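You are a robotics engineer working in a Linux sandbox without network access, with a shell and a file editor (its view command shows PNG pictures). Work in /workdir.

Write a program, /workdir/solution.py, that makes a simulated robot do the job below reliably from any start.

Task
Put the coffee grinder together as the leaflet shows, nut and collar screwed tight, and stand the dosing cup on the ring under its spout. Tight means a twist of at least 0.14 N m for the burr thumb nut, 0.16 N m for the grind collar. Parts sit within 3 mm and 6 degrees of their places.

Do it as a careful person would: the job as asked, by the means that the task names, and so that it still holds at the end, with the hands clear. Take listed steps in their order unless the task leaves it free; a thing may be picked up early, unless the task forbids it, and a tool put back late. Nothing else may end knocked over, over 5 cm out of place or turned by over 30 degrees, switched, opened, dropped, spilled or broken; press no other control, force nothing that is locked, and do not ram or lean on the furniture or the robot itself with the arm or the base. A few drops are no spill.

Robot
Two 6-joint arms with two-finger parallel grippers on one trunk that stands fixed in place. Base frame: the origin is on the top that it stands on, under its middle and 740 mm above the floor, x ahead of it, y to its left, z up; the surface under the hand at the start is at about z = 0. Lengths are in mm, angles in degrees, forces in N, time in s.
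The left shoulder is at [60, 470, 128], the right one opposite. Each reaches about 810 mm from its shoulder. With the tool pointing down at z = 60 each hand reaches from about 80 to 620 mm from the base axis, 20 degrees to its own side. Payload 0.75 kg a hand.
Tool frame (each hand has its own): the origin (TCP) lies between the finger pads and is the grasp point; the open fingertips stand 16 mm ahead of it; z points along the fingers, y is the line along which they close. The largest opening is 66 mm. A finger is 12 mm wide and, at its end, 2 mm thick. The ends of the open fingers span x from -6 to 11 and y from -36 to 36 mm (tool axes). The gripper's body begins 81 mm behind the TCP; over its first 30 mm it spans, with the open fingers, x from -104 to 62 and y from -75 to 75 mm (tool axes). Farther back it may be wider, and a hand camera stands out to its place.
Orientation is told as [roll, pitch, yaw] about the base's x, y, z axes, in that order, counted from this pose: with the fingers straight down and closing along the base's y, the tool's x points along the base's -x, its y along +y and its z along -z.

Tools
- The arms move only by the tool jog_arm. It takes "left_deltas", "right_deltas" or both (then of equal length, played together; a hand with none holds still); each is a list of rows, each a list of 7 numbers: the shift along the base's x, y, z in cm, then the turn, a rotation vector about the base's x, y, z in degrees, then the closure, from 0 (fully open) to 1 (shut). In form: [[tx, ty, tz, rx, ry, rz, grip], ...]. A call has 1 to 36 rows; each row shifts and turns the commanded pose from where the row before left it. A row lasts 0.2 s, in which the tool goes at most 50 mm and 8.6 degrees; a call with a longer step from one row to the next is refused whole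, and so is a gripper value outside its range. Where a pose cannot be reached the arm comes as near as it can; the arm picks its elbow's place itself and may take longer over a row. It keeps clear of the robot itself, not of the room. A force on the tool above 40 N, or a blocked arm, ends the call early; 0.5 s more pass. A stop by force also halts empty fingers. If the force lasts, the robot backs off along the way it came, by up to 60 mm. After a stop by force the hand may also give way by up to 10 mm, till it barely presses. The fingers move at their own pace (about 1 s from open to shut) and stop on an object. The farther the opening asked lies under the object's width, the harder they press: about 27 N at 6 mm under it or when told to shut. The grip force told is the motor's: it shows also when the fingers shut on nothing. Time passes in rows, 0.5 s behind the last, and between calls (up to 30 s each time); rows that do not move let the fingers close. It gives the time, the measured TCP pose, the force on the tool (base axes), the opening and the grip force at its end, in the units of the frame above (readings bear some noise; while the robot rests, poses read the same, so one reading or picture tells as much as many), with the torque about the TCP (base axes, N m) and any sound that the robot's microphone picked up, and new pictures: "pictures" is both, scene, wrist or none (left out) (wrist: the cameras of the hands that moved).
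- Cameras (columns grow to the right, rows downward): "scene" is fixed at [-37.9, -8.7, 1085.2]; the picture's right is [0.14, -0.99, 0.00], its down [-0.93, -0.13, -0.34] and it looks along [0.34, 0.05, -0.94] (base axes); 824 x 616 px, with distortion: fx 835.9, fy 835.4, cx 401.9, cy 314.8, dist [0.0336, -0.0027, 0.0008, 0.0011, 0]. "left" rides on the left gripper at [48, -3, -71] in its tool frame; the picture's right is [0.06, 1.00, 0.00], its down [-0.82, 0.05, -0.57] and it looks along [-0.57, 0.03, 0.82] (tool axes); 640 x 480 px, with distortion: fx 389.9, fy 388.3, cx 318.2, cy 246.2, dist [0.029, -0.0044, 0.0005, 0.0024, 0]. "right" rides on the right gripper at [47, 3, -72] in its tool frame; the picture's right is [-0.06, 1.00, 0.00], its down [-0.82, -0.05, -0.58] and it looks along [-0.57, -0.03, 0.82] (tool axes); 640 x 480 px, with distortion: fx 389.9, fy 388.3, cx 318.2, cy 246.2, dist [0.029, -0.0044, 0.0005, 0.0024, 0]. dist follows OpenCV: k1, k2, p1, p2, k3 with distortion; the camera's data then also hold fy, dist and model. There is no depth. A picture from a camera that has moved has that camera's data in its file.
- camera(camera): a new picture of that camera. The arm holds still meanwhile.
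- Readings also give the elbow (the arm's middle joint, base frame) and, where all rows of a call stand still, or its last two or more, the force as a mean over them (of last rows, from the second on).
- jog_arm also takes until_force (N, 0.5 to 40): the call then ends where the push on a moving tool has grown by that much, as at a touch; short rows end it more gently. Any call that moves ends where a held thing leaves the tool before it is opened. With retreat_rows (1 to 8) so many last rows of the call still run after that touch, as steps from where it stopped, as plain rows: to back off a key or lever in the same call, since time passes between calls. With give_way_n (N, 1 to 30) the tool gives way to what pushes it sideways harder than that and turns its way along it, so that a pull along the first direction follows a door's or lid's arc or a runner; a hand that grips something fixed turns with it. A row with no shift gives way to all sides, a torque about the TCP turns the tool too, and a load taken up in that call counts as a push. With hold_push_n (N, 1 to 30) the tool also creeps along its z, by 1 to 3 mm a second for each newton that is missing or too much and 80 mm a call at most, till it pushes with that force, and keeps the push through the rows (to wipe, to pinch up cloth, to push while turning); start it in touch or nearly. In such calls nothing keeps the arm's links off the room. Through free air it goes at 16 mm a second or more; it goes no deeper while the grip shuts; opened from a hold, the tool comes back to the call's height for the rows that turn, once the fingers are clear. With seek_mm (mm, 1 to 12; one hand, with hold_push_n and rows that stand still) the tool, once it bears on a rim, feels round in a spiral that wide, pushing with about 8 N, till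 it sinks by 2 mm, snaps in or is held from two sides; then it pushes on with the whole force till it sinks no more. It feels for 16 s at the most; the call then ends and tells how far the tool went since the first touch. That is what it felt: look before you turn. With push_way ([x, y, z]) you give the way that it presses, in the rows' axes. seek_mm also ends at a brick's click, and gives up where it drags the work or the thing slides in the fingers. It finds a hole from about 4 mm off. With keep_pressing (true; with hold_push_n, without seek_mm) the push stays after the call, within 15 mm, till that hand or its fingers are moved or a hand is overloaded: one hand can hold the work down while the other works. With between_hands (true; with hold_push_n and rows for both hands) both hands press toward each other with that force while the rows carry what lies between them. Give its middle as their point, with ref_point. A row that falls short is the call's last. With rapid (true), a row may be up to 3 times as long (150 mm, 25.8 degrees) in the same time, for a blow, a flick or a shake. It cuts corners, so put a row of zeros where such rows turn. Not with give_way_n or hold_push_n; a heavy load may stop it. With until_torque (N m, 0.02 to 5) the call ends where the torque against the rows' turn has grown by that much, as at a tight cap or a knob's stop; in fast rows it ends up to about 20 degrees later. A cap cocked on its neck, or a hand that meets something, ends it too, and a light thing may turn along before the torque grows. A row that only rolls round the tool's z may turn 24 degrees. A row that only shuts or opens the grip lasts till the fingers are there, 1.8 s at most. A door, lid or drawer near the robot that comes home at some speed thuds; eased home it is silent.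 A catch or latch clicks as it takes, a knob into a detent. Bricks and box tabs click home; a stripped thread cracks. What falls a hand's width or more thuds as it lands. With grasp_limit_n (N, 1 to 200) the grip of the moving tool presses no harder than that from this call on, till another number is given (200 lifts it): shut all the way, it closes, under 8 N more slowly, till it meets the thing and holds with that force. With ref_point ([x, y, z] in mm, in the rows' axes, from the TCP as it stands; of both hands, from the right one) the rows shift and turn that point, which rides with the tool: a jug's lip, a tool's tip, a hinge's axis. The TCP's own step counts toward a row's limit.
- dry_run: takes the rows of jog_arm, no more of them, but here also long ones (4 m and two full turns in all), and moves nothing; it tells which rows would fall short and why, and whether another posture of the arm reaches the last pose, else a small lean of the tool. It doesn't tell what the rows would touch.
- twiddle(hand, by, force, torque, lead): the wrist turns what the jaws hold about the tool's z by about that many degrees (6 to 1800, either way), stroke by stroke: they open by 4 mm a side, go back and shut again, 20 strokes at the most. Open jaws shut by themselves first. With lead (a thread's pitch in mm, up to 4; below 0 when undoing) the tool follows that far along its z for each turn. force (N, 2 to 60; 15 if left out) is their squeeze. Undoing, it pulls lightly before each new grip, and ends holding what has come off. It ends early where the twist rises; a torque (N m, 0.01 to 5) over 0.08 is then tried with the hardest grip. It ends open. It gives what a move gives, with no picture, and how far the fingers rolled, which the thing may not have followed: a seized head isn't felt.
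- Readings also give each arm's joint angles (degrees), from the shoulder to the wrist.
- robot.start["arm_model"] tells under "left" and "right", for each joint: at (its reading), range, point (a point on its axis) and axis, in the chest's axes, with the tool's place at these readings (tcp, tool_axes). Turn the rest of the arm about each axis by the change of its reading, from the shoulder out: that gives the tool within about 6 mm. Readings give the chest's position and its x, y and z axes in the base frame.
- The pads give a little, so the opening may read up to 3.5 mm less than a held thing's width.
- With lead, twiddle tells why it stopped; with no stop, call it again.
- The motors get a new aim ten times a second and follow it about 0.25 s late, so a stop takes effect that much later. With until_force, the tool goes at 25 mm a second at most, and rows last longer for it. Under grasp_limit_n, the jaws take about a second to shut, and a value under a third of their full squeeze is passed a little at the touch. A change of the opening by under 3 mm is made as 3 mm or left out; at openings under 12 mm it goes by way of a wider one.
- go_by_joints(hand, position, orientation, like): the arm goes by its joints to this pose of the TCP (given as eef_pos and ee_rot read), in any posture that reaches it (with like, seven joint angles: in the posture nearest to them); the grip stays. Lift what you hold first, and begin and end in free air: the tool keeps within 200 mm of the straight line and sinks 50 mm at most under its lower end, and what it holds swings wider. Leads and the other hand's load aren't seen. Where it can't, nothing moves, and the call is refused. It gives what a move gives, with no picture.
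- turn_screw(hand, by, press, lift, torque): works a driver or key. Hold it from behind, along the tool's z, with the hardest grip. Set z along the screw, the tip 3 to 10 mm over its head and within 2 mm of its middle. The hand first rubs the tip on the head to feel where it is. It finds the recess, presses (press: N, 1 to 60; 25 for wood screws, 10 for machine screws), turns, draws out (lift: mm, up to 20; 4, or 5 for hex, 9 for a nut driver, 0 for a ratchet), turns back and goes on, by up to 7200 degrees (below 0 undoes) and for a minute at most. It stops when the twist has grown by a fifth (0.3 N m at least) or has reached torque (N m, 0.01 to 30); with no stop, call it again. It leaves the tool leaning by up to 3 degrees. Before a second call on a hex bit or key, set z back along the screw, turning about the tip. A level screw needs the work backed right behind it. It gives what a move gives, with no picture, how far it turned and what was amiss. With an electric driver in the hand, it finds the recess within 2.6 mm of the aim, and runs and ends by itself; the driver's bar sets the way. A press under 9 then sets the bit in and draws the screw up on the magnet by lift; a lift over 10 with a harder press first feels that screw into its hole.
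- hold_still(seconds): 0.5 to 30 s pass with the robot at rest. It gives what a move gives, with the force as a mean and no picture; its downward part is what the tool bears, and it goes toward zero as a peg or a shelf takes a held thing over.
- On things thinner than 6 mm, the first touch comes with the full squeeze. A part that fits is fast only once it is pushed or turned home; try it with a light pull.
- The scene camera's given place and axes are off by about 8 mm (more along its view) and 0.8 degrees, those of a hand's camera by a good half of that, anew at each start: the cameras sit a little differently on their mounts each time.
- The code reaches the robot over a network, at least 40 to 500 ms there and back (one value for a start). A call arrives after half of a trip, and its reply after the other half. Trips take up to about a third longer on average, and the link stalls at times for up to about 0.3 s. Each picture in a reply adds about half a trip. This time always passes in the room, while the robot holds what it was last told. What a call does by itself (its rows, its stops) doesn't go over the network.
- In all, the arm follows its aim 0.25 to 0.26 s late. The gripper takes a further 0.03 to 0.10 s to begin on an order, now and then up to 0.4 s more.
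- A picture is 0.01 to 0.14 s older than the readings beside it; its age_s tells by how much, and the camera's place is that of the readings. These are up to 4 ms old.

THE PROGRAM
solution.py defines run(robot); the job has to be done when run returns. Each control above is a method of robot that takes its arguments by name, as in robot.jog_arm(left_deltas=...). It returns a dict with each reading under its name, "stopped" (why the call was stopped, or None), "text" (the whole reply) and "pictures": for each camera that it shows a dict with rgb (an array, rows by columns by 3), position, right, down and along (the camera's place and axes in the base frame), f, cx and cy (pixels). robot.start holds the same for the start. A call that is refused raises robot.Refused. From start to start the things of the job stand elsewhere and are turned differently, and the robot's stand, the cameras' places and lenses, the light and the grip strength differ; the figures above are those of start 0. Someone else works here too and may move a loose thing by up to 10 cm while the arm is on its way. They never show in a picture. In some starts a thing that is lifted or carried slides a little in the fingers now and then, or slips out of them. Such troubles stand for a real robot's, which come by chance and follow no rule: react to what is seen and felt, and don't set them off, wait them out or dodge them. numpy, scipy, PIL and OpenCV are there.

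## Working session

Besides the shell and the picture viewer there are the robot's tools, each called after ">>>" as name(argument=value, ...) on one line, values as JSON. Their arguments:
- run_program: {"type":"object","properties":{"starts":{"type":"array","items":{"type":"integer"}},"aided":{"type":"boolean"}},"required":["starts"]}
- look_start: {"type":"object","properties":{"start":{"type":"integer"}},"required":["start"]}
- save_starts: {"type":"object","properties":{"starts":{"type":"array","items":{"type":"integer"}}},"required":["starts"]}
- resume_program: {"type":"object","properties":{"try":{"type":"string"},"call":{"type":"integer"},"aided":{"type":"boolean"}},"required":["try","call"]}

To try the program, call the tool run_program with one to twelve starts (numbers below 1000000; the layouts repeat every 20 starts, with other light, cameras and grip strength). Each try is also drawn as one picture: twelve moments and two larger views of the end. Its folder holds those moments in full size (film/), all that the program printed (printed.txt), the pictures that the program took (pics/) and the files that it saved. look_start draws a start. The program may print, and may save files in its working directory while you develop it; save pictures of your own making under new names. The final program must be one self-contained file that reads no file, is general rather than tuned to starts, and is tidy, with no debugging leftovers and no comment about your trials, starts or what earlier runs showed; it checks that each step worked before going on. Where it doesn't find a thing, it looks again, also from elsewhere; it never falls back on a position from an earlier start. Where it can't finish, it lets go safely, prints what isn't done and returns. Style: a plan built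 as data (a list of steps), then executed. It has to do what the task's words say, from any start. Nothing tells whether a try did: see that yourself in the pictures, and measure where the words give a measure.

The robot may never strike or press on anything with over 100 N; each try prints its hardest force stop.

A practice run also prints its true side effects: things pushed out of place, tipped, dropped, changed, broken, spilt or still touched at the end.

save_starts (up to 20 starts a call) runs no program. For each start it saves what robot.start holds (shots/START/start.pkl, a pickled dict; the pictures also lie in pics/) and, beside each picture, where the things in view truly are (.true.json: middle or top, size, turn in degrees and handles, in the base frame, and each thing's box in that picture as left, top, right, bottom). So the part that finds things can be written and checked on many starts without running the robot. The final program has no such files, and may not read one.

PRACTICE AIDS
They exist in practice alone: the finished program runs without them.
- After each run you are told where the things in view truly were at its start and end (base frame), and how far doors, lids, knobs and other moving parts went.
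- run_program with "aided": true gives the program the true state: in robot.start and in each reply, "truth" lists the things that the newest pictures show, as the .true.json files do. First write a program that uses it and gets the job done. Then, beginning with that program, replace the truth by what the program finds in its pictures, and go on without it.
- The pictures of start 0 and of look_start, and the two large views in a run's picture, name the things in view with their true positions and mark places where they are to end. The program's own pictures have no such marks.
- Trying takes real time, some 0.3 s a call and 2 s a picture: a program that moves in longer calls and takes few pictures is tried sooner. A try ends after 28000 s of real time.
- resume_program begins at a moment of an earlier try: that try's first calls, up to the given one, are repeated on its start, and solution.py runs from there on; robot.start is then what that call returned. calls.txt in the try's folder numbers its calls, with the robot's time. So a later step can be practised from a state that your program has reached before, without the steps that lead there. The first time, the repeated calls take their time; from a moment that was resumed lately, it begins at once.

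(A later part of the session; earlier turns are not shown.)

```bash
cd /workdir; ls -la . src exp dev runs; wc -l src/* exp/*
```

```text
.:
total 56
drwxr-xr-x  9 agent agent 4096 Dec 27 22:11 .
drwxr-xr-x 22 root  root  4096 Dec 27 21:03 ..
-rw-r--r--  1 agent agent  416 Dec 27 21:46 build.py
drwxr-xr-x  3 agent agent 4096 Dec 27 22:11 dev
drwxr-xr-x  2 agent agent 4096 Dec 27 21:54 exp
-rwxr-xr-x  1 agent agent  116 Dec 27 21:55 lg.sh
-rwxr-xr-x  1 agent agent  392 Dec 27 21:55 mk.sh
drwxr-xr-x  2 agent agent 4096 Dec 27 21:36 pics
drwxr-xr-x 17 agent agent 4096 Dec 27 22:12 runs
drwxr-xr-x 22 agent agent 4096 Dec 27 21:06 shots
-rw-r--r--  1 agent agent   66 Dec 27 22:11 solution.py
drwxr-xr-x  2 agent agent 4096 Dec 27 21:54 src
drwxr-xr-x  3 agent agent 4096 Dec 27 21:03 start0

dev:
total 598472
drwxr-xr-x 3 agent agent      4096 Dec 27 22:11 .
drwxr-xr-x 9 agent agent      4096 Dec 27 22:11 ..
drwxr-xr-x 2 agent agent      4096 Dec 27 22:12 __pycache__
-rw-r--r-- 1 agent agent      3287 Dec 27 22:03 ba.py
-rw-r--r-- 1 agent agent      7590 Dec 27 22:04 ba2.py
-rw-r--r-- 1 agent agent      3600 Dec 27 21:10 base.py
-rw-r--r-- 1 agent agent     52728 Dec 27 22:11 cur.py
-rw-r--r-- 1 agent agent      1362 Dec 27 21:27 f0.py
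-rw-r--r-- 1 agent agent      1796 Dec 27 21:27 f1.py
-rw-r--r-- 1 agent agent      2198 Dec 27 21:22 g0.py
-rw-r--r-- 1 agent agent 204202802 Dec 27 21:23 g1.pkl
-rw-r--r-- 1 agent agent      3019 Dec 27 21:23 g1.py
-rw-r--r-- 1 agent agent 204203147 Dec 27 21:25 g2.pkl
-rw-r--r-- 1 agent agent      2609 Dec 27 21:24 g2.py
-rw-r--r-- 1 agent agent 204202925 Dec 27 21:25 g3.pkl
-rw-r--r-- 1 agent agent       517 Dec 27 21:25 g3.py
-rw-r--r-- 1 agent agent      1462 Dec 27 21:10 k0.py
-rw-r--r-- 1 agent agent      2689 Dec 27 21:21 k1.py
-rw-r--r-- 1 agent agent       712 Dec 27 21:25 k2.py
-rw-r--r-- 1 agent agent       466 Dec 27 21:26 k3.py
-rw-r--r-- 1 agent agent     42377 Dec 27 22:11 lib.py
-rw-r--r-- 1 agent agent       633 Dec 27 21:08 mont.py
-rw-r--r-- 1 agent agent      3829 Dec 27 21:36 p0.py
lrwxrwxrwx 1 agent agent         7 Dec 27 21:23 pics -> ../pics
lrwxrwxrwx 1 agent agent         7 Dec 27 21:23 runs -> ../runs
-rw-r--r-- 1 agent agent      4219 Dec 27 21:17 sfm.py
-rw-r--r-- 1 agent agent      1482 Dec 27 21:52 t0.py
-rw-r--r-- 1 agent agent      1703 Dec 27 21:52 t1.py
-rw-r--r-- 1 agent agent       771 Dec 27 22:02 v.py
-rw-r--r-- 1 agent agent      4467 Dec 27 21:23 vis.py

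exp:
total 36
drwxr-xr-x 2 agent agent 4096 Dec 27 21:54 .
drwxr-xr-x 9 agent agent 4096 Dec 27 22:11 ..
-rw-r--r-- 1 agent agent 1821 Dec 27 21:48 e1.py
-rw-r--r-- 1 agent agent 1739 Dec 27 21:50 e2.py
-rw-r--r-- 1 agent agent  825 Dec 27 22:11 e3.py
-rw-r--r-- 1 agent agent 8173 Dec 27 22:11 lab.py
-rw-r--r-- 1 agent agent  904 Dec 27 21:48 rec.py
-rw-r--r-- 1 agent agent  441 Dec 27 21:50 run.py

runs:
total 68
drwxr-xr-x 17 agent agent 4096 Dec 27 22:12 .
drwxr-xr-x  9 agent agent 4096 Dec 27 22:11 ..
drwxr-xr-x  4 agent agent 4096 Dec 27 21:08 002_start0
drwxr-xr-x  4 agent agent 4096 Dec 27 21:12 003_start0
drwxr-xr-x  4 agent agent 4096 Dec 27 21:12 003_start1
drwxr-xr-x  4 agent agent 4096 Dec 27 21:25 004_start0
drwxr-xr-x  4 agent agent 4096 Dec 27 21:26 004_start4
drwxr-xr-x  4 agent agent 4096 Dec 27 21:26 004_start8
drwxr-xr-x  4 agent agent 4096 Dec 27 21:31 005_start8
drwxr-xr-x  4 agent agent 4096 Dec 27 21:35 006_start8
drwxr-xr-x  4 agent agent 4096 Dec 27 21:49 007_start0
drwxr-xr-x  4 agent agent 4096 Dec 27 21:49 007_start1
drwxr-xr-x  4 agent agent 4096 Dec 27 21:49 007_start2
drwxr-xr-x  4 agent agent 4096 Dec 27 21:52 008_start0
drwxr-xr-x  4 agent agent 4096 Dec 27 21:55 009_start0
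drwxr-xr-x  4 agent agent 4096 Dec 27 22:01 010_start0
drwxr-xr-x  4 agent agent 4096 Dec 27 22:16 011_start0

src:
total 64
drwxr-xr-x 2 agent agent  4096 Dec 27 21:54 .
drwxr-xr-x 9 agent agent  4096 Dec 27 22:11 ..
-rw-r--r-- 1 agent agent  5333 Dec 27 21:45 10_geometry.py
-rw-r--r-- 1 agent agent  8713 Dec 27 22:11 20_shapes.py
-rw-r--r-- 1 agent agent  8864 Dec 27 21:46 30_vision.py
-rw-r--r-- 1 agent agent  5781 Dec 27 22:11 40_world.py
-rw-r--r-- 1 agent agent 12065 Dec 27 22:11 50_motion.py
-rw-r--r-- 1 agent agent  1621 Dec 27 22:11 60_skills.py
  163 src/10_geometry.py
  180 src/20_shapes.py
  177 src/30_vision.py
  128 src/40_world.py
  262 src/50_motion.py
   39 src/60_skills.py
   30 exp/e1.py
   26 exp/e2.py
   12 exp/e3.py
   99 exp/lab.py
   17 exp/rec.py
    9 exp/run.py
 1142 total
```

```bash
cd /workdir; cat src/10_geometry.py src/20_shapes.py
```

```text
"""Assembles the coffee grinder with two arms and their wrist cameras.

Edge models of the things are fitted to the pictures. One least-squares map holds the places
of the things and the errors of the arms and cameras. PLAN, at the end, lists the steps.
Lengths are in mm, joint angles in radians, other angles in degrees.
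"""
from dataclasses import dataclass
from functools import cached_property
from itertools import product

import cv2
import numpy as np
from scipy.spatial.transform import Rotation

DEG = np.pi / 180
X, Y, Z = np.eye(3)


class Trouble(Exception):
    """A step, or one try at it, did not work."""


# ---------------------------------------------------------------- rigid motions

def norm(v):
    return np.linalg.norm(v, axis=-1)


def unit(v):
    return v / np.maximum(norm(v), 1e-9)[..., None]


def frame(rotation, position):
    T = np.eye(4)
    T[:3, :3], T[:3, 3] = rotation, position
    return T


def shift(position):
    return frame(np.eye(3), position)


def exp(twist):
    return frame(cv2.Rodrigues(np.float64(twist[3:]))[0], twist[:3])


def log(T):
    return np.concatenate([T[:3, 3], Rotation.from_matrix(T[:3, :3]).as_rotvec()])


def turn(axis, degrees):
    return exp(np.r_[0, 0, 0, axis * degrees * DEG])


def inv(T):
    return frame(T[:3, :3].T, -T[:3, :3].T @ T[:3, 3])


def apply(T, points):
    return np.asarray(points, float) @ T[:3, :3].T + T[:3, 3]


def adjoint(T):
    R, (x, y, z) = T[:3, :3], T[:3, 3]
    A = np.zeros((6, 6))
    A[:3, :3] = A[3:, 3:] = R
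    A[:3, 3:] = np.array([[0, -z, y], [z, 0, -x], [-y, x, 0]]) @ R
    return A


def spread(across, along, lean, spin):
    """Standard deviations of a pose, across and along its z axis."""
    return np.array([across, across, along, lean * DEG, lean * DEG, spin * DEG])


def bearing(v):
    return np.arctan2(v[1], v[0]) / DEG


def between(a, b):
    return np.arccos(np.clip(unit(a) @ unit(b), -1, 1)) / DEG


def tool_pose(position, yaw, tilt):
    """Fingers down, then tipped about their closing line to point towards the yaw."""
    return shift(position) @ turn(Z, yaw) @ turn(Y, 180 - tilt)


# ---------------------------------------------------------------- kinematics

SIDE = {"left": 1, "right": -1}
UPPER_ARM, FOREARM, HAND = np.array([59.5, 0, 300]), 300, 199.8
JOINT_AXES = (2, 1, 1, 2, 1, 2)
JOINT_STEPS = (0 * Z, 0 * Z, UPPER_ARM, FOREARM * Z, 0 * Z, HAND * Z)
JOINT_RANGE = np.array([[-150, -85, 33, -130, 15, -165], [150, 66, 160, 130, 122, 165]]) * DEG


def chain(q):
    """The frames of the six joints, from the shoulder, for one or many postures."""
    q = np.asarray(q)
    frames, T = [], np.eye(4)
    for joint, (axis, step) in enumerate(zip(JOINT_AXES, JOINT_STEPS)):
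        M = np.tile(shift(step), q.shape[:-1] + (1, 1))
        i, j = (axis + 1) % 3, (axis + 2) % 3
        M[..., i, i] = M[..., j, j] = np.cos(q[..., joint])
        M[..., j, i] = np.sin(q[..., joint])
        M[..., i, j] = -M[..., j, i]
        T = T @ M
        frames.append(T)
    return frames


def posture(T):
    """The elbow-up joint angles for a tool pose seen from the shoulder; NaN if out of reach."""
    wrist = T[:3, 3] - HAND * T[:3, 2]
    upper, crook = norm(UPPER_ARM), np.arctan2(UPPER_ARM[0], UPPER_ARM[2])
    cosine = (wrist @ wrist - upper ** 2 - FOREARM ** 2) / (2 * upper * FOREARM)
    if abs(cosine) > 1:
        return np.full(6, np.nan)
    bend, swing = np.arccos(cosine), np.arctan2(wrist[1], wrist[0])
    lift = (np.arctan2(norm(wrist[:2]), wrist[2]) - crook
            - np.arctan2(FOREARM * np.sin(bend), upper + FOREARM * cosine))
    M = (turn(Z, swing / DEG) @ turn(Y, (lift + bend + crook) / DEG)).T @ frame(T[:3, :3], 0)
    return np.array([swing, lift, bend + crook, np.arctan2(M[1, 2], M[0, 2]),
                     np.arccos(np.clip(M[2, 2], -1, 1)), np.arctan2(M[2, 1], -M[2, 0])])


def in_range(q):
    return bool(np.all((q >= JOINT_RANGE[0]) & (q <= JOINT_RANGE[1])))


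class Rig:
    """Where an arm and its camera truly are: errors of its base, joint zeros and camera mount."""
    SIGMA = np.r_[spread(5, 4, .6, .6), np.array([.8, .8, 1.2, 3, 2.5, 2]) * DEG, spread(4, 8, 1, 1)]

    def __init__(self, hand):
        side = SIDE[hand]
        self.shoulder = np.array([60, 470 * side, 127.9])
        along, right = unit(np.array([-.574, .035 * side, .818])), np.array([.06 * side, .998, 0])
        down = unit(np.cross(along, right))
        self.design = frame(np.c_[np.cross(down, along), down, along], [47.5, -2.9 * side, -72])
        self.correct(np.zeros(18))

    def correct(self, errors):
        self.errors = errors
        self.base = shift(self.shoulder) @ exp(errors[:6])
        self.mount = self.design @ exp(errors[12:])

    def frames(self, q):
        return [self.base @ T for T in chain(q + self.errors[6:12])]

    def tool(self, q):
        return self.frames(q)[-1]

    def joints(self, T):
        return posture(inv(self.base) @ T) - self.errors[6:12]

    def twists(self, q):
        """The tool pose and its world twists for the errors of the base and of each joint."""
        frames = np.array(self.frames(q))
        axes = frames[range(6), :3, JOINT_AXES]
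        joints = np.hstack([np.cross(frames[:, :3, 3], axes), axes]).T
        return frames[-1], np.hstack([adjoint(shift(self.base[:3, 3])), joints])


# ---------------------------------------------------------------- shapes
# A shape tells its edges as seen from an eye (rows of a point and a direction)
# and the signed distance of points from its surface.

def circle(centre, radius, count):
    angle = (np.arange(count) + .5) * 2 * np.pi / count
    out = np.c_[np.cos(angle), np.sin(angle), 0 * angle]
    return np.hstack([centre + radius * out, np.cross(Z, out)])


def segment(a, b, count):
    a, b = np.asarray(a, float), np.asarray(b, float)
    share = (np.arange(count)[:, None] + .5) / count
    return np.hstack([a + (b - a) * share, np.tile(unit(b - a), (count, 1))])


def flanks(centre, low, high, eye, count):
    """The two outlines of a cone given by its (radius, height) at both ends."""
    (r0, z0), (r1, z1), e = low, high, eye - centre
    cosine = (r0 + (r0 - r1) * (z0 - e[2]) / (z1 - z0)) / max(norm(e[:2]), 1e-6)
    if abs(cosine) >= 1:
        return []
    angles = np.arctan2(e[1], e[0]) + np.array([1, -1]) * np.arccos(cosine)
    ways = np.c_[np.cos(angles), np.sin(angles), 0 * angles]
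    return [segment(centre + r0 * u + z0 * Z, centre + r1 * u + z1 * Z, count) for u in ways]


def capsule_distance(points, a, b, radius):
    a, b = np.asarray(a, float), np.asarray(b, float)
    share = np.clip((points - a) @ (b - a) / ((b - a) @ (b - a)), 0, 1)
    return norm(points - a - share[..., None] * (b - a)) - radius


class Box:
    """A box with rounded edges."""

    def __init__(self, centre, half, fillet):
        self.centre, self.core, self.fillet = np.array(centre, float), np.array(half) - fillet, fillet
        self.radius, self.widest = norm(np.array(half)), max(half)

    def edges(self, eye):
        lines = []
        for axis, si, sj in product(range(3), (1, -1), (1, -1)):
            i, j = (axis + 1) % 3, (axis + 2) % 3
            middle = self.centre.copy()
            middle[[i, j]] += self.core[[i, j]] * (si, sj)
            e, half = (eye - middle)[[i, j]], self.core[axis] * np.eye(3)[axis]
            opening = np.arccos(min(self.fillet / norm(e), 1))
            for angle in np.arctan2(e[1], e[0]) + np.array([opening, -opening]):
                if np.cos(angle) * si > 0 and np.sin(angle) * sj > 0:
                    middle[[i, j]] += self.fillet * np.cos(angle), self.fillet * np.sin(angle)
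                    lines.append(segment(middle - half, middle + half, 1 + int(self.core[axis] / 4)))
                    break
        return np.vstack(lines)

    def distance(self, points):
        over = abs(points - self.centre) - self.core
        return norm(np.maximum(over, 0)) + np.minimum(over.max(-1), 0) - self.fillet


class Turned:
    """A body of revolution: its (radius, height) outline, and which corners and sides show."""
    GRID, PAD = 5, 6

    def __init__(self, outline, rims, sides):
        self.outline, self.rims, self.sides = np.array(outline, float), rims, sides
        self.widest, self.height = self.outline.max(0)
        self.centre, self.radius = Z * self.height / 2, np.hypot(self.widest, self.height / 2)

    def edges(self, eye):
        corners = self.outline
        lines = [circle(corners[i, 1] * Z, corners[i, 0], int(24 + corners[i, 0])) for i in self.rims]
        for i in self.sides:
            count = 3 + int(abs(corners[i + 1, 1] - corners[i, 1]) / 3)
            lines += flanks(0 * Z, corners[i], corners[i + 1], eye, count)
        return np.vstack(lines)

    @cached_property
    def field(self):
        size = np.int32((np.array([self.height, self.widest]) + 2 * self.PAD) * self.GRID)
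        solid = np.zeros(size, np.uint8)
        cv2.fillPoly(solid, [np.int32((self.outline + (0, self.PAD)) * self.GRID * 8)], 1, shift=3)
        outside, inside = (cv2.distanceTransform(m, cv2.DIST_L2, 0) for m in (1 - solid, solid))
        return (outside - np.maximum(inside - 1, 0)) / self.GRID

    def distance(self, points):
        cell = np.stack([points[..., 2] + self.PAD, norm(points[..., :2])], -1) * self.GRID
        near = np.clip(cell, 0, np.array(self.field.shape) - 1)
        i = np.rint(near).astype(int)
        beyond = norm(cell - near) / self.GRID
        value = self.field[i[..., 0], i[..., 1]]
        return np.where(beyond > 0, np.maximum(np.hypot(value, beyond), value + .7 * beyond), value)


class Coil(Turned):
    """A spring. Only its outline counts, since its turns would pass for rims."""

    def edges(self, eye):
        lines = flanks(0 * Z, (self.widest, 1), (self.widest, self.height - 1), eye, 12)
        for z, way in ((0, -1), (self.height, 1)):
            rim = circle(z * Z, self.widest, 20)
            facing = ((eye - rim[:, :3]) * rim[:, :3] * (1, 1, 0)).sum(1) > 0
            lines.append(rim[facing != ((eye[2] - z) * way > 0)])
        return np.vstack(lines)


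class Grinder:
    """The grinder about the foot of its axis, with its spout towards -y."""
    SEAT, FLOOR, POCKET_FLOOR, SHAFT_TOP = 146.1, 126.9, 133.1, 169.3
    POCKETS = [apply(turn(Z, angle), 24 * X) for angle in (90, 210, 330)]
    RING = np.array([0, -93.3, 10.3])
    SPOUT = [(0, -50, 104), (0, -83, 99), (0, -91, 89)]
    plate = Box([0, -28.6, 5.5], [61.1, 106.3, 4.8], 2)
    body = Box([0, 9.8, 68], [57.7, 64.5, 59], 12.2)
    seat = Turned([(0, 120), (31.9, 120), (31.9, SEAT), (16.55, SEAT), (16.55, FLOOR), (3.85, FLOOR),
                   (3.85, SHAFT_TOP - .6), (3.2, SHAFT_TOP), (0, SHAFT_TOP)], rims=[2, 3, 4, 6], sides=[])
    centre, radius, widest = np.array([0, -20., 70]), 150, 60

    def edges(self, eye):
        lines = [part.edges(eye) for part in (self.plate, self.body, self.seat)]
        lines += [circle(self.RING, radius, 40) for radius in (27.95, 30.85)]
        for pocket in self.POCKETS:
            lines += [circle(pocket + z * Z, 5.2, 20) for z in (self.SEAT, self.POCKET_FLOOR)]
        return np.vstack(lines + flanks(0 * Z, (3.85, 136), (3.85, 167), eye, 10))

    def distance(self, points):
        seat, depth = self.seat.distance(points), points[..., 2] - self.POCKET_FLOOR
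        for pocket in self.POCKETS:
            seat = np.maximum(seat, np.minimum(5.2 - norm(points[..., :2] - pocket[:2]), depth))
        spout = [capsule_distance(points, a, b, 10.5) for a, b in zip(self.SPOUT, self.SPOUT[1:])]
        return np.min([self.plate.distance(points), self.body.distance(points), seat] + spout, axis=0)


class Fingers:
    """The fingers at one opening, in the tool frame."""
    TIP = 16.4
    centre, radius, widest = np.array([3., 0, 0]), 60, 60

    def __init__(self, opening):
        self.opening = opening

    def corners(self, side, depth):
        """The cross-section of a finger at this depth behind its tip."""
        x = (-1.5 - .366 * depth, 8.25 + .201 * depth)
        y = (self.opening / 2 - .08 + .102 * depth, self.opening / 2 + 2.02 + .438 * depth)
        return np.array([(x[i], side * y[j], self.TIP - depth) for i, j in ((0, 0), (1, 0), (1, 1), (0, 1))])

    def edges(self, eye):
        lines = []
        for side in (1, -1):
            at = self.corners
            lines += [segment(at(side, 2)[0], at(side, 55)[0], 24), segment(at(side, 1)[2], at(side, 26)[2], 16),
                      segment(at(side, 0)[0] + X, at(side, 0)[1] - X, 8)]
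        return np.vstack(lines)

    def distance(self, points):
        return np.full(points.shape[:-1], np.inf)

    def hulls(self):
        return [np.vstack([self.corners(side, 0), self.corners(side, 60), self.corners(side, 75)[0],
                           (10, side * (self.opening / 2 + 60), -55)]) for side in (1, -1)]


SHAPES = {
    "spring": Coil([(0, 0), (4.6, 0), (4.6, 25.8), (0, 25.8)], rims=[], sides=[]),
    "cone": Turned([(4, 0), (12.6, 0), (12.6, 4.7), (8.85, 18.3), (8.85, 34), (4, 34)],
                   rims=[1, 4, 5], sides=[1, 2, 3]),
    "nut": Turned([(0, .5), (9.95, .5), (9.95, 13.4), (8.6, 15.1), (0, 15.1)], rims=[1, 2, 3], sides=[1]),
    "ring": Turned([(12.6, .5), (16, .5), (16, 20.2), (28.7, 20.2), (28.7, 29.7), (15.8, 29.7)],
                   rims=[0, 1, 3, 4, 5], sides=[1, 3]),
    "collar": Turned([(32.5, 0), (36.1, 0), (36.1, 35.5), (28.75, 35.5), (28.75, 51.6), (21.65, 51.6),
                      (21.65, 33.5), (32.5, 32.5)], rims=[1, 2, 3, 4, 5, 6], sides=[1, 3]),
    "hopper": Turned([(15, .5), (20.8, .5), (20.8, 12.1), (28.75, 12.1), (28.75, 67.9), (25.7, 67.9), (25.7, 15)],
                     rims=[1, 3, 4, 5], sides=[1, 3]),
    "lid": Turned([(0, .5), (25.2, .5), (25.2, 7.3), (29, 7.3), (29, 10.2), (8.85, 10.2), (8.85, 25.8), (7, 28), (0, 28)],
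                  rims=[1, 3, 4, 5, 6, 7], sides=[1, 5]),
    "cup": Turned([(0, .3), (27, .3), (26.8, 57.7), (26, 57.7), (24, 2), (0, 2)], rims=[1, 2], sides=[1]),
}
```

```bash
cd /workdir; cat src/30_vision.py src/40_world.py
```

```text
# ---------------------------------------------------------------- fitting edge models to pictures

class Picture:
    """A wrist picture with the joint angles of both arms at that time."""
    TONES = np.float32([[.33, .33, .33], [-.5, 1, -.5], [.45, 0, -.45]])
    BINS = 8

    def __init__(self, data, hand, joints):
        self.rgb, self.hand, self.joints = data["rgb"], hand, joints
        self.focal = np.array([data["f"], data["fy"]])
        self.middle = np.array([data["cx"], data["cy"]])
        self.lens = np.array(data["dist"])
        self.free = np.ones(self.rgb.shape[:2], np.uint8)

    @cached_property
    def tone(self):
        """Log brightness, greenness and warmth."""
        return np.log(cv2.GaussianBlur(np.float32(self.rgb), (0, 0), .7) + 30) @ self.TONES.T

    @cached_property
    def ridges(self):
        """How well each pixel bears out an edge, for each direction of the edge's normal."""
        gx, gy = (cv2.Sobel(self.tone, cv2.CV_32F, *order, scale=1 / 8) for order in ((1, 0), (0, 1)))
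        xx, xy, yy = (gx * gx).sum(2), (gx * gy).sum(2), (gy * gy).sum(2)
        maps = []
        for angle in np.arange(self.BINS) * 2 * np.pi / self.BINS:
            aligned = np.maximum((xx - yy) * float(np.cos(angle)) + 2 * xy * float(np.sin(angle)), 0)
            strength = (aligned / (xx + yy + .025 ** 2)) ** 2
            maps.append(cv2.GaussianBlur(strength, (0, 0), 1) * self.free)
        return np.array(maps)

    def project(self, points):
        depth = np.maximum(points[..., 2], 1.)
        x, y = np.clip(points[..., 0] / depth, -2, 2), np.clip(points[..., 1] / depth, -2, 2)
        r, (k1, k2, p1, p2, _) = x * x + y * y, self.lens
        gain = 1 + k1 * r + k2 * r * r
        return np.stack([x * gain + 2 * p1 * x * y + p2 * (r + 2 * x * x),
                         y * gain + p1 * (r + 2 * y * y) + 2 * p2 * x * y], -1) * self.focal + self.middle

    def rays(self, pixels):
        plain = (np.float64(pixels).reshape(-1, 1, 2) - self.middle) / self.focal
        xy = cv2.undistortPoints(plain, np.eye(3), self.lens).reshape(-1, 2)
        return unit(np.c_[xy, np.ones(len(xy))])

    def read(self, image, pixels):
        i = np.rint(pixels).astype(int)
        return image[i[..., 1].clip(0, image.shape[0] - 1), i[..., 0].clip(0, image.shape[1] - 1)]

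    def usable(self, pixels):
        inside = (pixels > 3) & (pixels < np.array(self.free.shape[::-1]) - 4)
        return inside.all(-1) & (self.read(self.free, pixels) > 0)

    def hide(self, points, margin):
        """Leaves out the outline of these points, given in the camera's frame."""
        points = points[points[:, 2] > 5]
        if len(points) > 2:
            hull = cv2.convexHull(np.int32(self.project(points)))
            cv2.fillPoly(self.free, [hull], 0)
            cv2.polylines(self.free, [hull], True, 0, 2 * margin + 1)

    def offsets(self, pixels, normals, width):
        """How far the nearest edge lies along each normal, and how far it can be trusted."""
        reach = int(2.5 * width + 1.5)
        steps = np.arange(-reach - 2., reach + 3)
        line = pixels[:, None] + steps[:, None] * normals[:, None]
        sideways = normals[:, None, ::-1] * (1, -1)
        profile = sum(cv2.remap(self.tone, np.float32(line + k * sideways), None, cv2.INTER_LINEAR,
                                borderMode=cv2.BORDER_REPLICATE) for k in (-1.5, 0, 1.5)) / 3
        slope = norm(profile[:, 2:] - profile[:, :-2]) / 2
        before, here, after = slope[:, :-2], slope[:, 1:-1], slope[:, 2:]
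        peak = (here > before) & (here >= after) & self.usable(line[:, 2:-2])
        place = steps[2:-2] + peak * (before - after) / np.minimum(before - 2 * here + after, -1e-9) / 2
        weight = (peak * here ** 2 / (here ** 2 + .03 ** 2) * np.sqrt(here / .1).clip(0, 1.5)
                  * np.exp(-.5 * (place / width) ** 2))
        total = weight.sum(1)
        return (weight * place).sum(1) / (total + 1e-12), total / (total + .15)


RAY_STEPS = np.cumsum(np.linspace(.6, 9, 50))


def visible_edges(shape, pose, others):
    """The edges that neither the shape nor the other (shape, pose) pairs hide; poses in the camera's frame."""
    eye = inv(pose)[:3, 3]
    lines = shape.edges(eye)
    for blocker, where in [(shape, pose), *others]:
        start = apply(inv(where) @ pose, lines[:, :3])
        towards = inv(where)[:3, 3] - start
        way, length = unit(towards), norm(towards)
        closest = ((blocker.centre - start) * way).sum(1).clip(0, length)
        near = np.flatnonzero(norm(start + closest[:, None] * way - blocker.centre) < blocker.radius)
        if len(near):
            steps = np.maximum(closest[near] - blocker.radius, 0)[:, None] + RAY_STEPS
            steps = np.minimum(steps, length[near, None])[:, :int(12 + 3.2 * blocker.radius ** .5)]
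            hit = (blocker.distance(start[near, None] + steps[..., None] * way[near, None]) < -.25).any(1)
            lines = np.delete(lines, near[hit], axis=0)
    return lines[apply(pose, lines[:, :3])[:, 2] > 20]


def imaged(picture, pose, lines):
    """The pixels of edges and their normals in the picture."""
    pixels = picture.project(apply(pose, lines[:, :3]))
    along = unit(picture.project(apply(pose, lines[:, :3] + .1 * lines[:, 3:])) - pixels)
    return pixels, along[:, ::-1] * (1, -1)


def pixel_slopes(picture, pose, points, normals):
    """How far points move along the normals in the picture for a twist of their body."""
    seen = apply(pose, points)
    scaled = normals * picture.focal / seen[:, 2:]
    slope = np.c_[scaled, -(scaled * seen[:, :2]).sum(1) / seen[:, 2]] @ pose[:3, :3]
    return np.hstack([slope, np.cross(points, slope)])


@dataclass
class Fit:
    """A pose in the camera's frame; the picture asks for rows @ twist = values."""
    pose: np.ndarray
    rows: np.ndarray
    values: np.ndarray
    support: float
    count: int
    surprise: float


def slide(picture, shape, pose, covariance, others):
    """Shifts the outline over the picture, as far as the covariance allows, to where it fits best."""
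    lines = visible_edges(shape, pose, others)
    if len(lines) < 12:
        return 0, pose
    pixels, normals = imaged(picture, pose, lines[::1 + len(lines) // 160])
    slopes = pixel_slopes(picture, pose, np.tile(shape.centre, (2, 1)), np.eye(2))
    doubt = slopes @ covariance @ slopes.T + .25 * np.eye(2)
    span = np.minimum(3.5 * np.sqrt(np.diag(doubt)), 70).astype(int) // 2
    moves = 2 * np.array(list(product(*(range(-s, s + 1) for s in span))))
    bins = np.rint(np.arctan2(normals[:, 1], normals[:, 0]) * picture.BINS / np.pi).astype(int) % picture.BINS
    at = np.rint(pixels).astype(int) + moves[:, None]
    height, width = picture.free.shape
    found = picture.ridges[bins, at[..., 1].clip(0, height - 1), at[..., 0].clip(0, width - 1)]
    usable = picture.usable(at)
    score = (found * usable).sum(1) / (usable.sum(1) + .15 * len(pixels) + 5)
    score -= .004 * ((moves @ np.linalg.inv(doubt)) * moves).sum(1)
    best = score.argmax()
    return score[best], pose @ exp(covariance @ slopes.T @ np.linalg.solve(doubt, moves[best]))


def refine(picture, shape, pose, expected, covariance, others):
    """Draws the edges of a shape onto those of the picture."""
    prior = np.linalg.inv(covariance)
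    for step, width in enumerate((3, 3, 2, 2, 1.4, 1.4, 1, 1, .8, .8, .8, .8)):
        if step in (0, 4, 8):
            lines = visible_edges(shape, pose, others)
            lines = lines[picture.usable(imaged(picture, pose, lines)[0])]
            if len(lines) < 12:
                return None
        pixels, normals = imaged(picture, pose, lines)
        offsets, trust = picture.offsets(pixels, normals, width)
        slopes = pixel_slopes(picture, pose, lines[:, :3], normals)
        weighted = slopes.T * trust / (.4 ** 2 * (1 + len(lines) / 40))
        information, pull = weighted @ slopes, weighted @ offsets
        departure = log(inv(expected) @ pose)
        twist = np.linalg.solve(information + prior, pull - prior @ departure)
        pose = pose @ exp(twist)
    size, axes = np.linalg.eigh(information)
    root = np.sqrt(np.maximum(size, 1e-9))
    return Fit(pose, (axes * root).T, axes.T @ (pull - information @ twist) / root,
               trust.mean(), len(lines), float(np.sqrt(departure @ prior @ departure)))


def locate(picture, shape, guesses, covariance, others=(), keep=2):
    """The best fit that the guessed poses lead to, or None."""
    slid = sorted(((*slide(picture, shape, guess, covariance, others), guess) for guess in guesses),
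                  key=lambda entry: -entry[0])
    fits = [refine(picture, shape, pose, guess, covariance, others) for _, pose, guess in slid[:keep]]
    return max(filter(None, fits), key=lambda fit: fit.support - .003 * fit.surprise ** 2, default=None)


# ---------------------------------------------------------------- the map

class Place:
    """One stay of a thing: its pose in the world, or in the tool frame of the hand that holds it."""

    def __init__(self, shape, pose, sigma, hand=None):
        self.shape, self.pose, self.expected, self.sigma, self.hand = shape, pose, pose, sigma, hand


@dataclass(eq=False)
class Thing:
    kind: str
    shape: object
    place: Place = None
    fitted: bool = False

    def put(self, pose, sigma, hand=None):
        self.place = Place(self.shape, pose, sigma, hand)
        return self


@dataclass
class Sight:
    hand: str
    joints: dict
    place: Place
    pose: np.ndarray
    rows: np.ndarray
    values: np.ndarray


STANDING = spread(30, .2, .2, .01)


class World:
    """The things and the rigs, adjusted together to everything that the cameras have seen."""
    JITTER = spread(.25, .25, .05, .05)

    def __init__(self):
        self.rigs = {hand: Rig(hand) for hand in SIDE}
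        self.things, self.sights = [], []
        self.slots = {hand: 18 * i + np.arange(18) for i, hand in enumerate(SIDE)}
        self.covariance = np.diag(np.tile(Rig.SIGMA, 2) ** 2)

    def pose(self, place, joints):
        return self.rigs[place.hand].tool(joints[place.hand]) @ place.pose if place.hand else place.pose

    def camera(self, picture):
        rig = self.rigs[picture.hand]
        return rig.tool(picture.joints[picture.hand]) @ rig.mount

    def predict(self, hand, joints, place):
        """A place's pose in a camera's frame, and its slopes for the errors of both rigs."""
        rig, slopes = self.rigs[hand], np.zeros((6, 36))
        if place.hand == hand:
            seen = inv(rig.mount) @ place.pose
        else:
            pose, (tool, twists) = self.pose(place, joints), rig.twists(joints[hand])
            seen, into = inv(tool @ rig.mount) @ pose, adjoint(inv(pose))
            slopes[:, self.slots[hand][:12]] = -into @ twists
            if place.hand:
                slopes[:, self.slots[place.hand][:12]] = into @ self.rigs[place.hand].twists(joints[place.hand])[1]
        slopes[:, self.slots[hand][12:]] = -adjoint(inv(seen))
        return seen, slopes

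    def noise(self, hand, place, seen):
        """What a single picture may differ by from the map, through the readings and the shape's flaws."""
        shape = place.shape
        flaw = .35 if isinstance(shape, Coil) else .12
        sizing = np.r_[shape.centre - inv(seen)[:3, 3], 0, 0, 0] * flaw / shape.widest
        jitter = adjoint(inv(seen)) * self.JITTER * (place.hand != hand)
        misfit = adjoint(shift(shape.centre)) * spread(flaw / 1.5, flaw * 2, 70 * flaw / shape.radius, .1)
        return np.outer(sizing, sizing) + jitter @ jitter.T + misfit @ misfit.T

    def expect(self, picture, place):
        """Where a place should be in the camera's frame, with the covariance of that."""
        seen, slopes = self.predict(picture.hand, picture.joints, place)
        if place in self.slots:
            index, slopes = np.r_[:36, self.slots[place]], np.hstack([slopes, np.eye(6)])
            doubt = slopes @ self.covariance[np.ix_(index, index)] @ slopes.T
        else:
            doubt = slopes @ self.covariance[:36, :36] @ slopes.T + np.diag(place.sigma ** 2)
        return seen, 2 * doubt + self.noise(picture.hand, place, seen)

    def blockers(self, picture, but=None):
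        view = inv(self.camera(picture))
        return [(thing.shape, view @ self.pose(thing.place, picture.joints))
                for thing in self.things if thing is not but and thing.place]

    def record(self, picture, place, fit):
        noise = self.noise(picture.hand, place, fit.pose)
        whiten = np.linalg.inv(np.linalg.cholesky(np.eye(6) + fit.rows @ noise @ fit.rows.T))
        self.sights.append(Sight(picture.hand, picture.joints, place, fit.pose,
                                 whiten @ fit.rows, whiten @ fit.values))
        self.slots.setdefault(place, 36 + 6 * (len(self.slots) - 2) + np.arange(6))

    def adjust(self, rounds=2):
        """Robust Gauss-Newton steps over all rigs and places."""
        places = list(self.slots)[2:]
        weight = np.concatenate([Rig.SIGMA] * 2 + [place.sigma for place in places]) ** -2.
        for _ in range(rounds):
            departure = np.concatenate([rig.errors for rig in self.rigs.values()]
                                       + [log(inv(place.expected) @ place.pose) for place in places])
            normal, pull = np.diag(weight), -weight * departure
            for sight in self.sights:
                seen, slopes = self.predict(sight.hand, sight.joints, sight.place)
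                miss = sight.values - sight.rows @ log(inv(sight.pose) @ seen)
                rows, index = sight.rows @ np.hstack([slopes, np.eye(6)]), np.r_[:36, self.slots[sight.place]]
                trust = 1 / np.sqrt(1 + miss @ miss / 9)
                normal[np.ix_(index, index)] += trust * rows.T @ rows
                pull[index] += trust * rows.T @ miss
            self.covariance = np.linalg.inv(normal)
            step = self.covariance @ pull
            for hand, rig in self.rigs.items():
                rig.correct(rig.errors + step[self.slots[hand]])
            for place in places:
                place.pose = place.pose @ exp(step[self.slots[place]])

    def sight(self, picture, thing, least=.45):
        """Fits a thing near its expected pose and records it; returns the fit, or None."""
        seen, covariance = self.expect(picture, thing.place)
        fit = locate(picture, thing.shape, [seen], covariance, self.blockers(picture, thing))
        if fit is None or fit.support < least:
            return None
        self.record(picture, thing.place, fit)
        return fit
```

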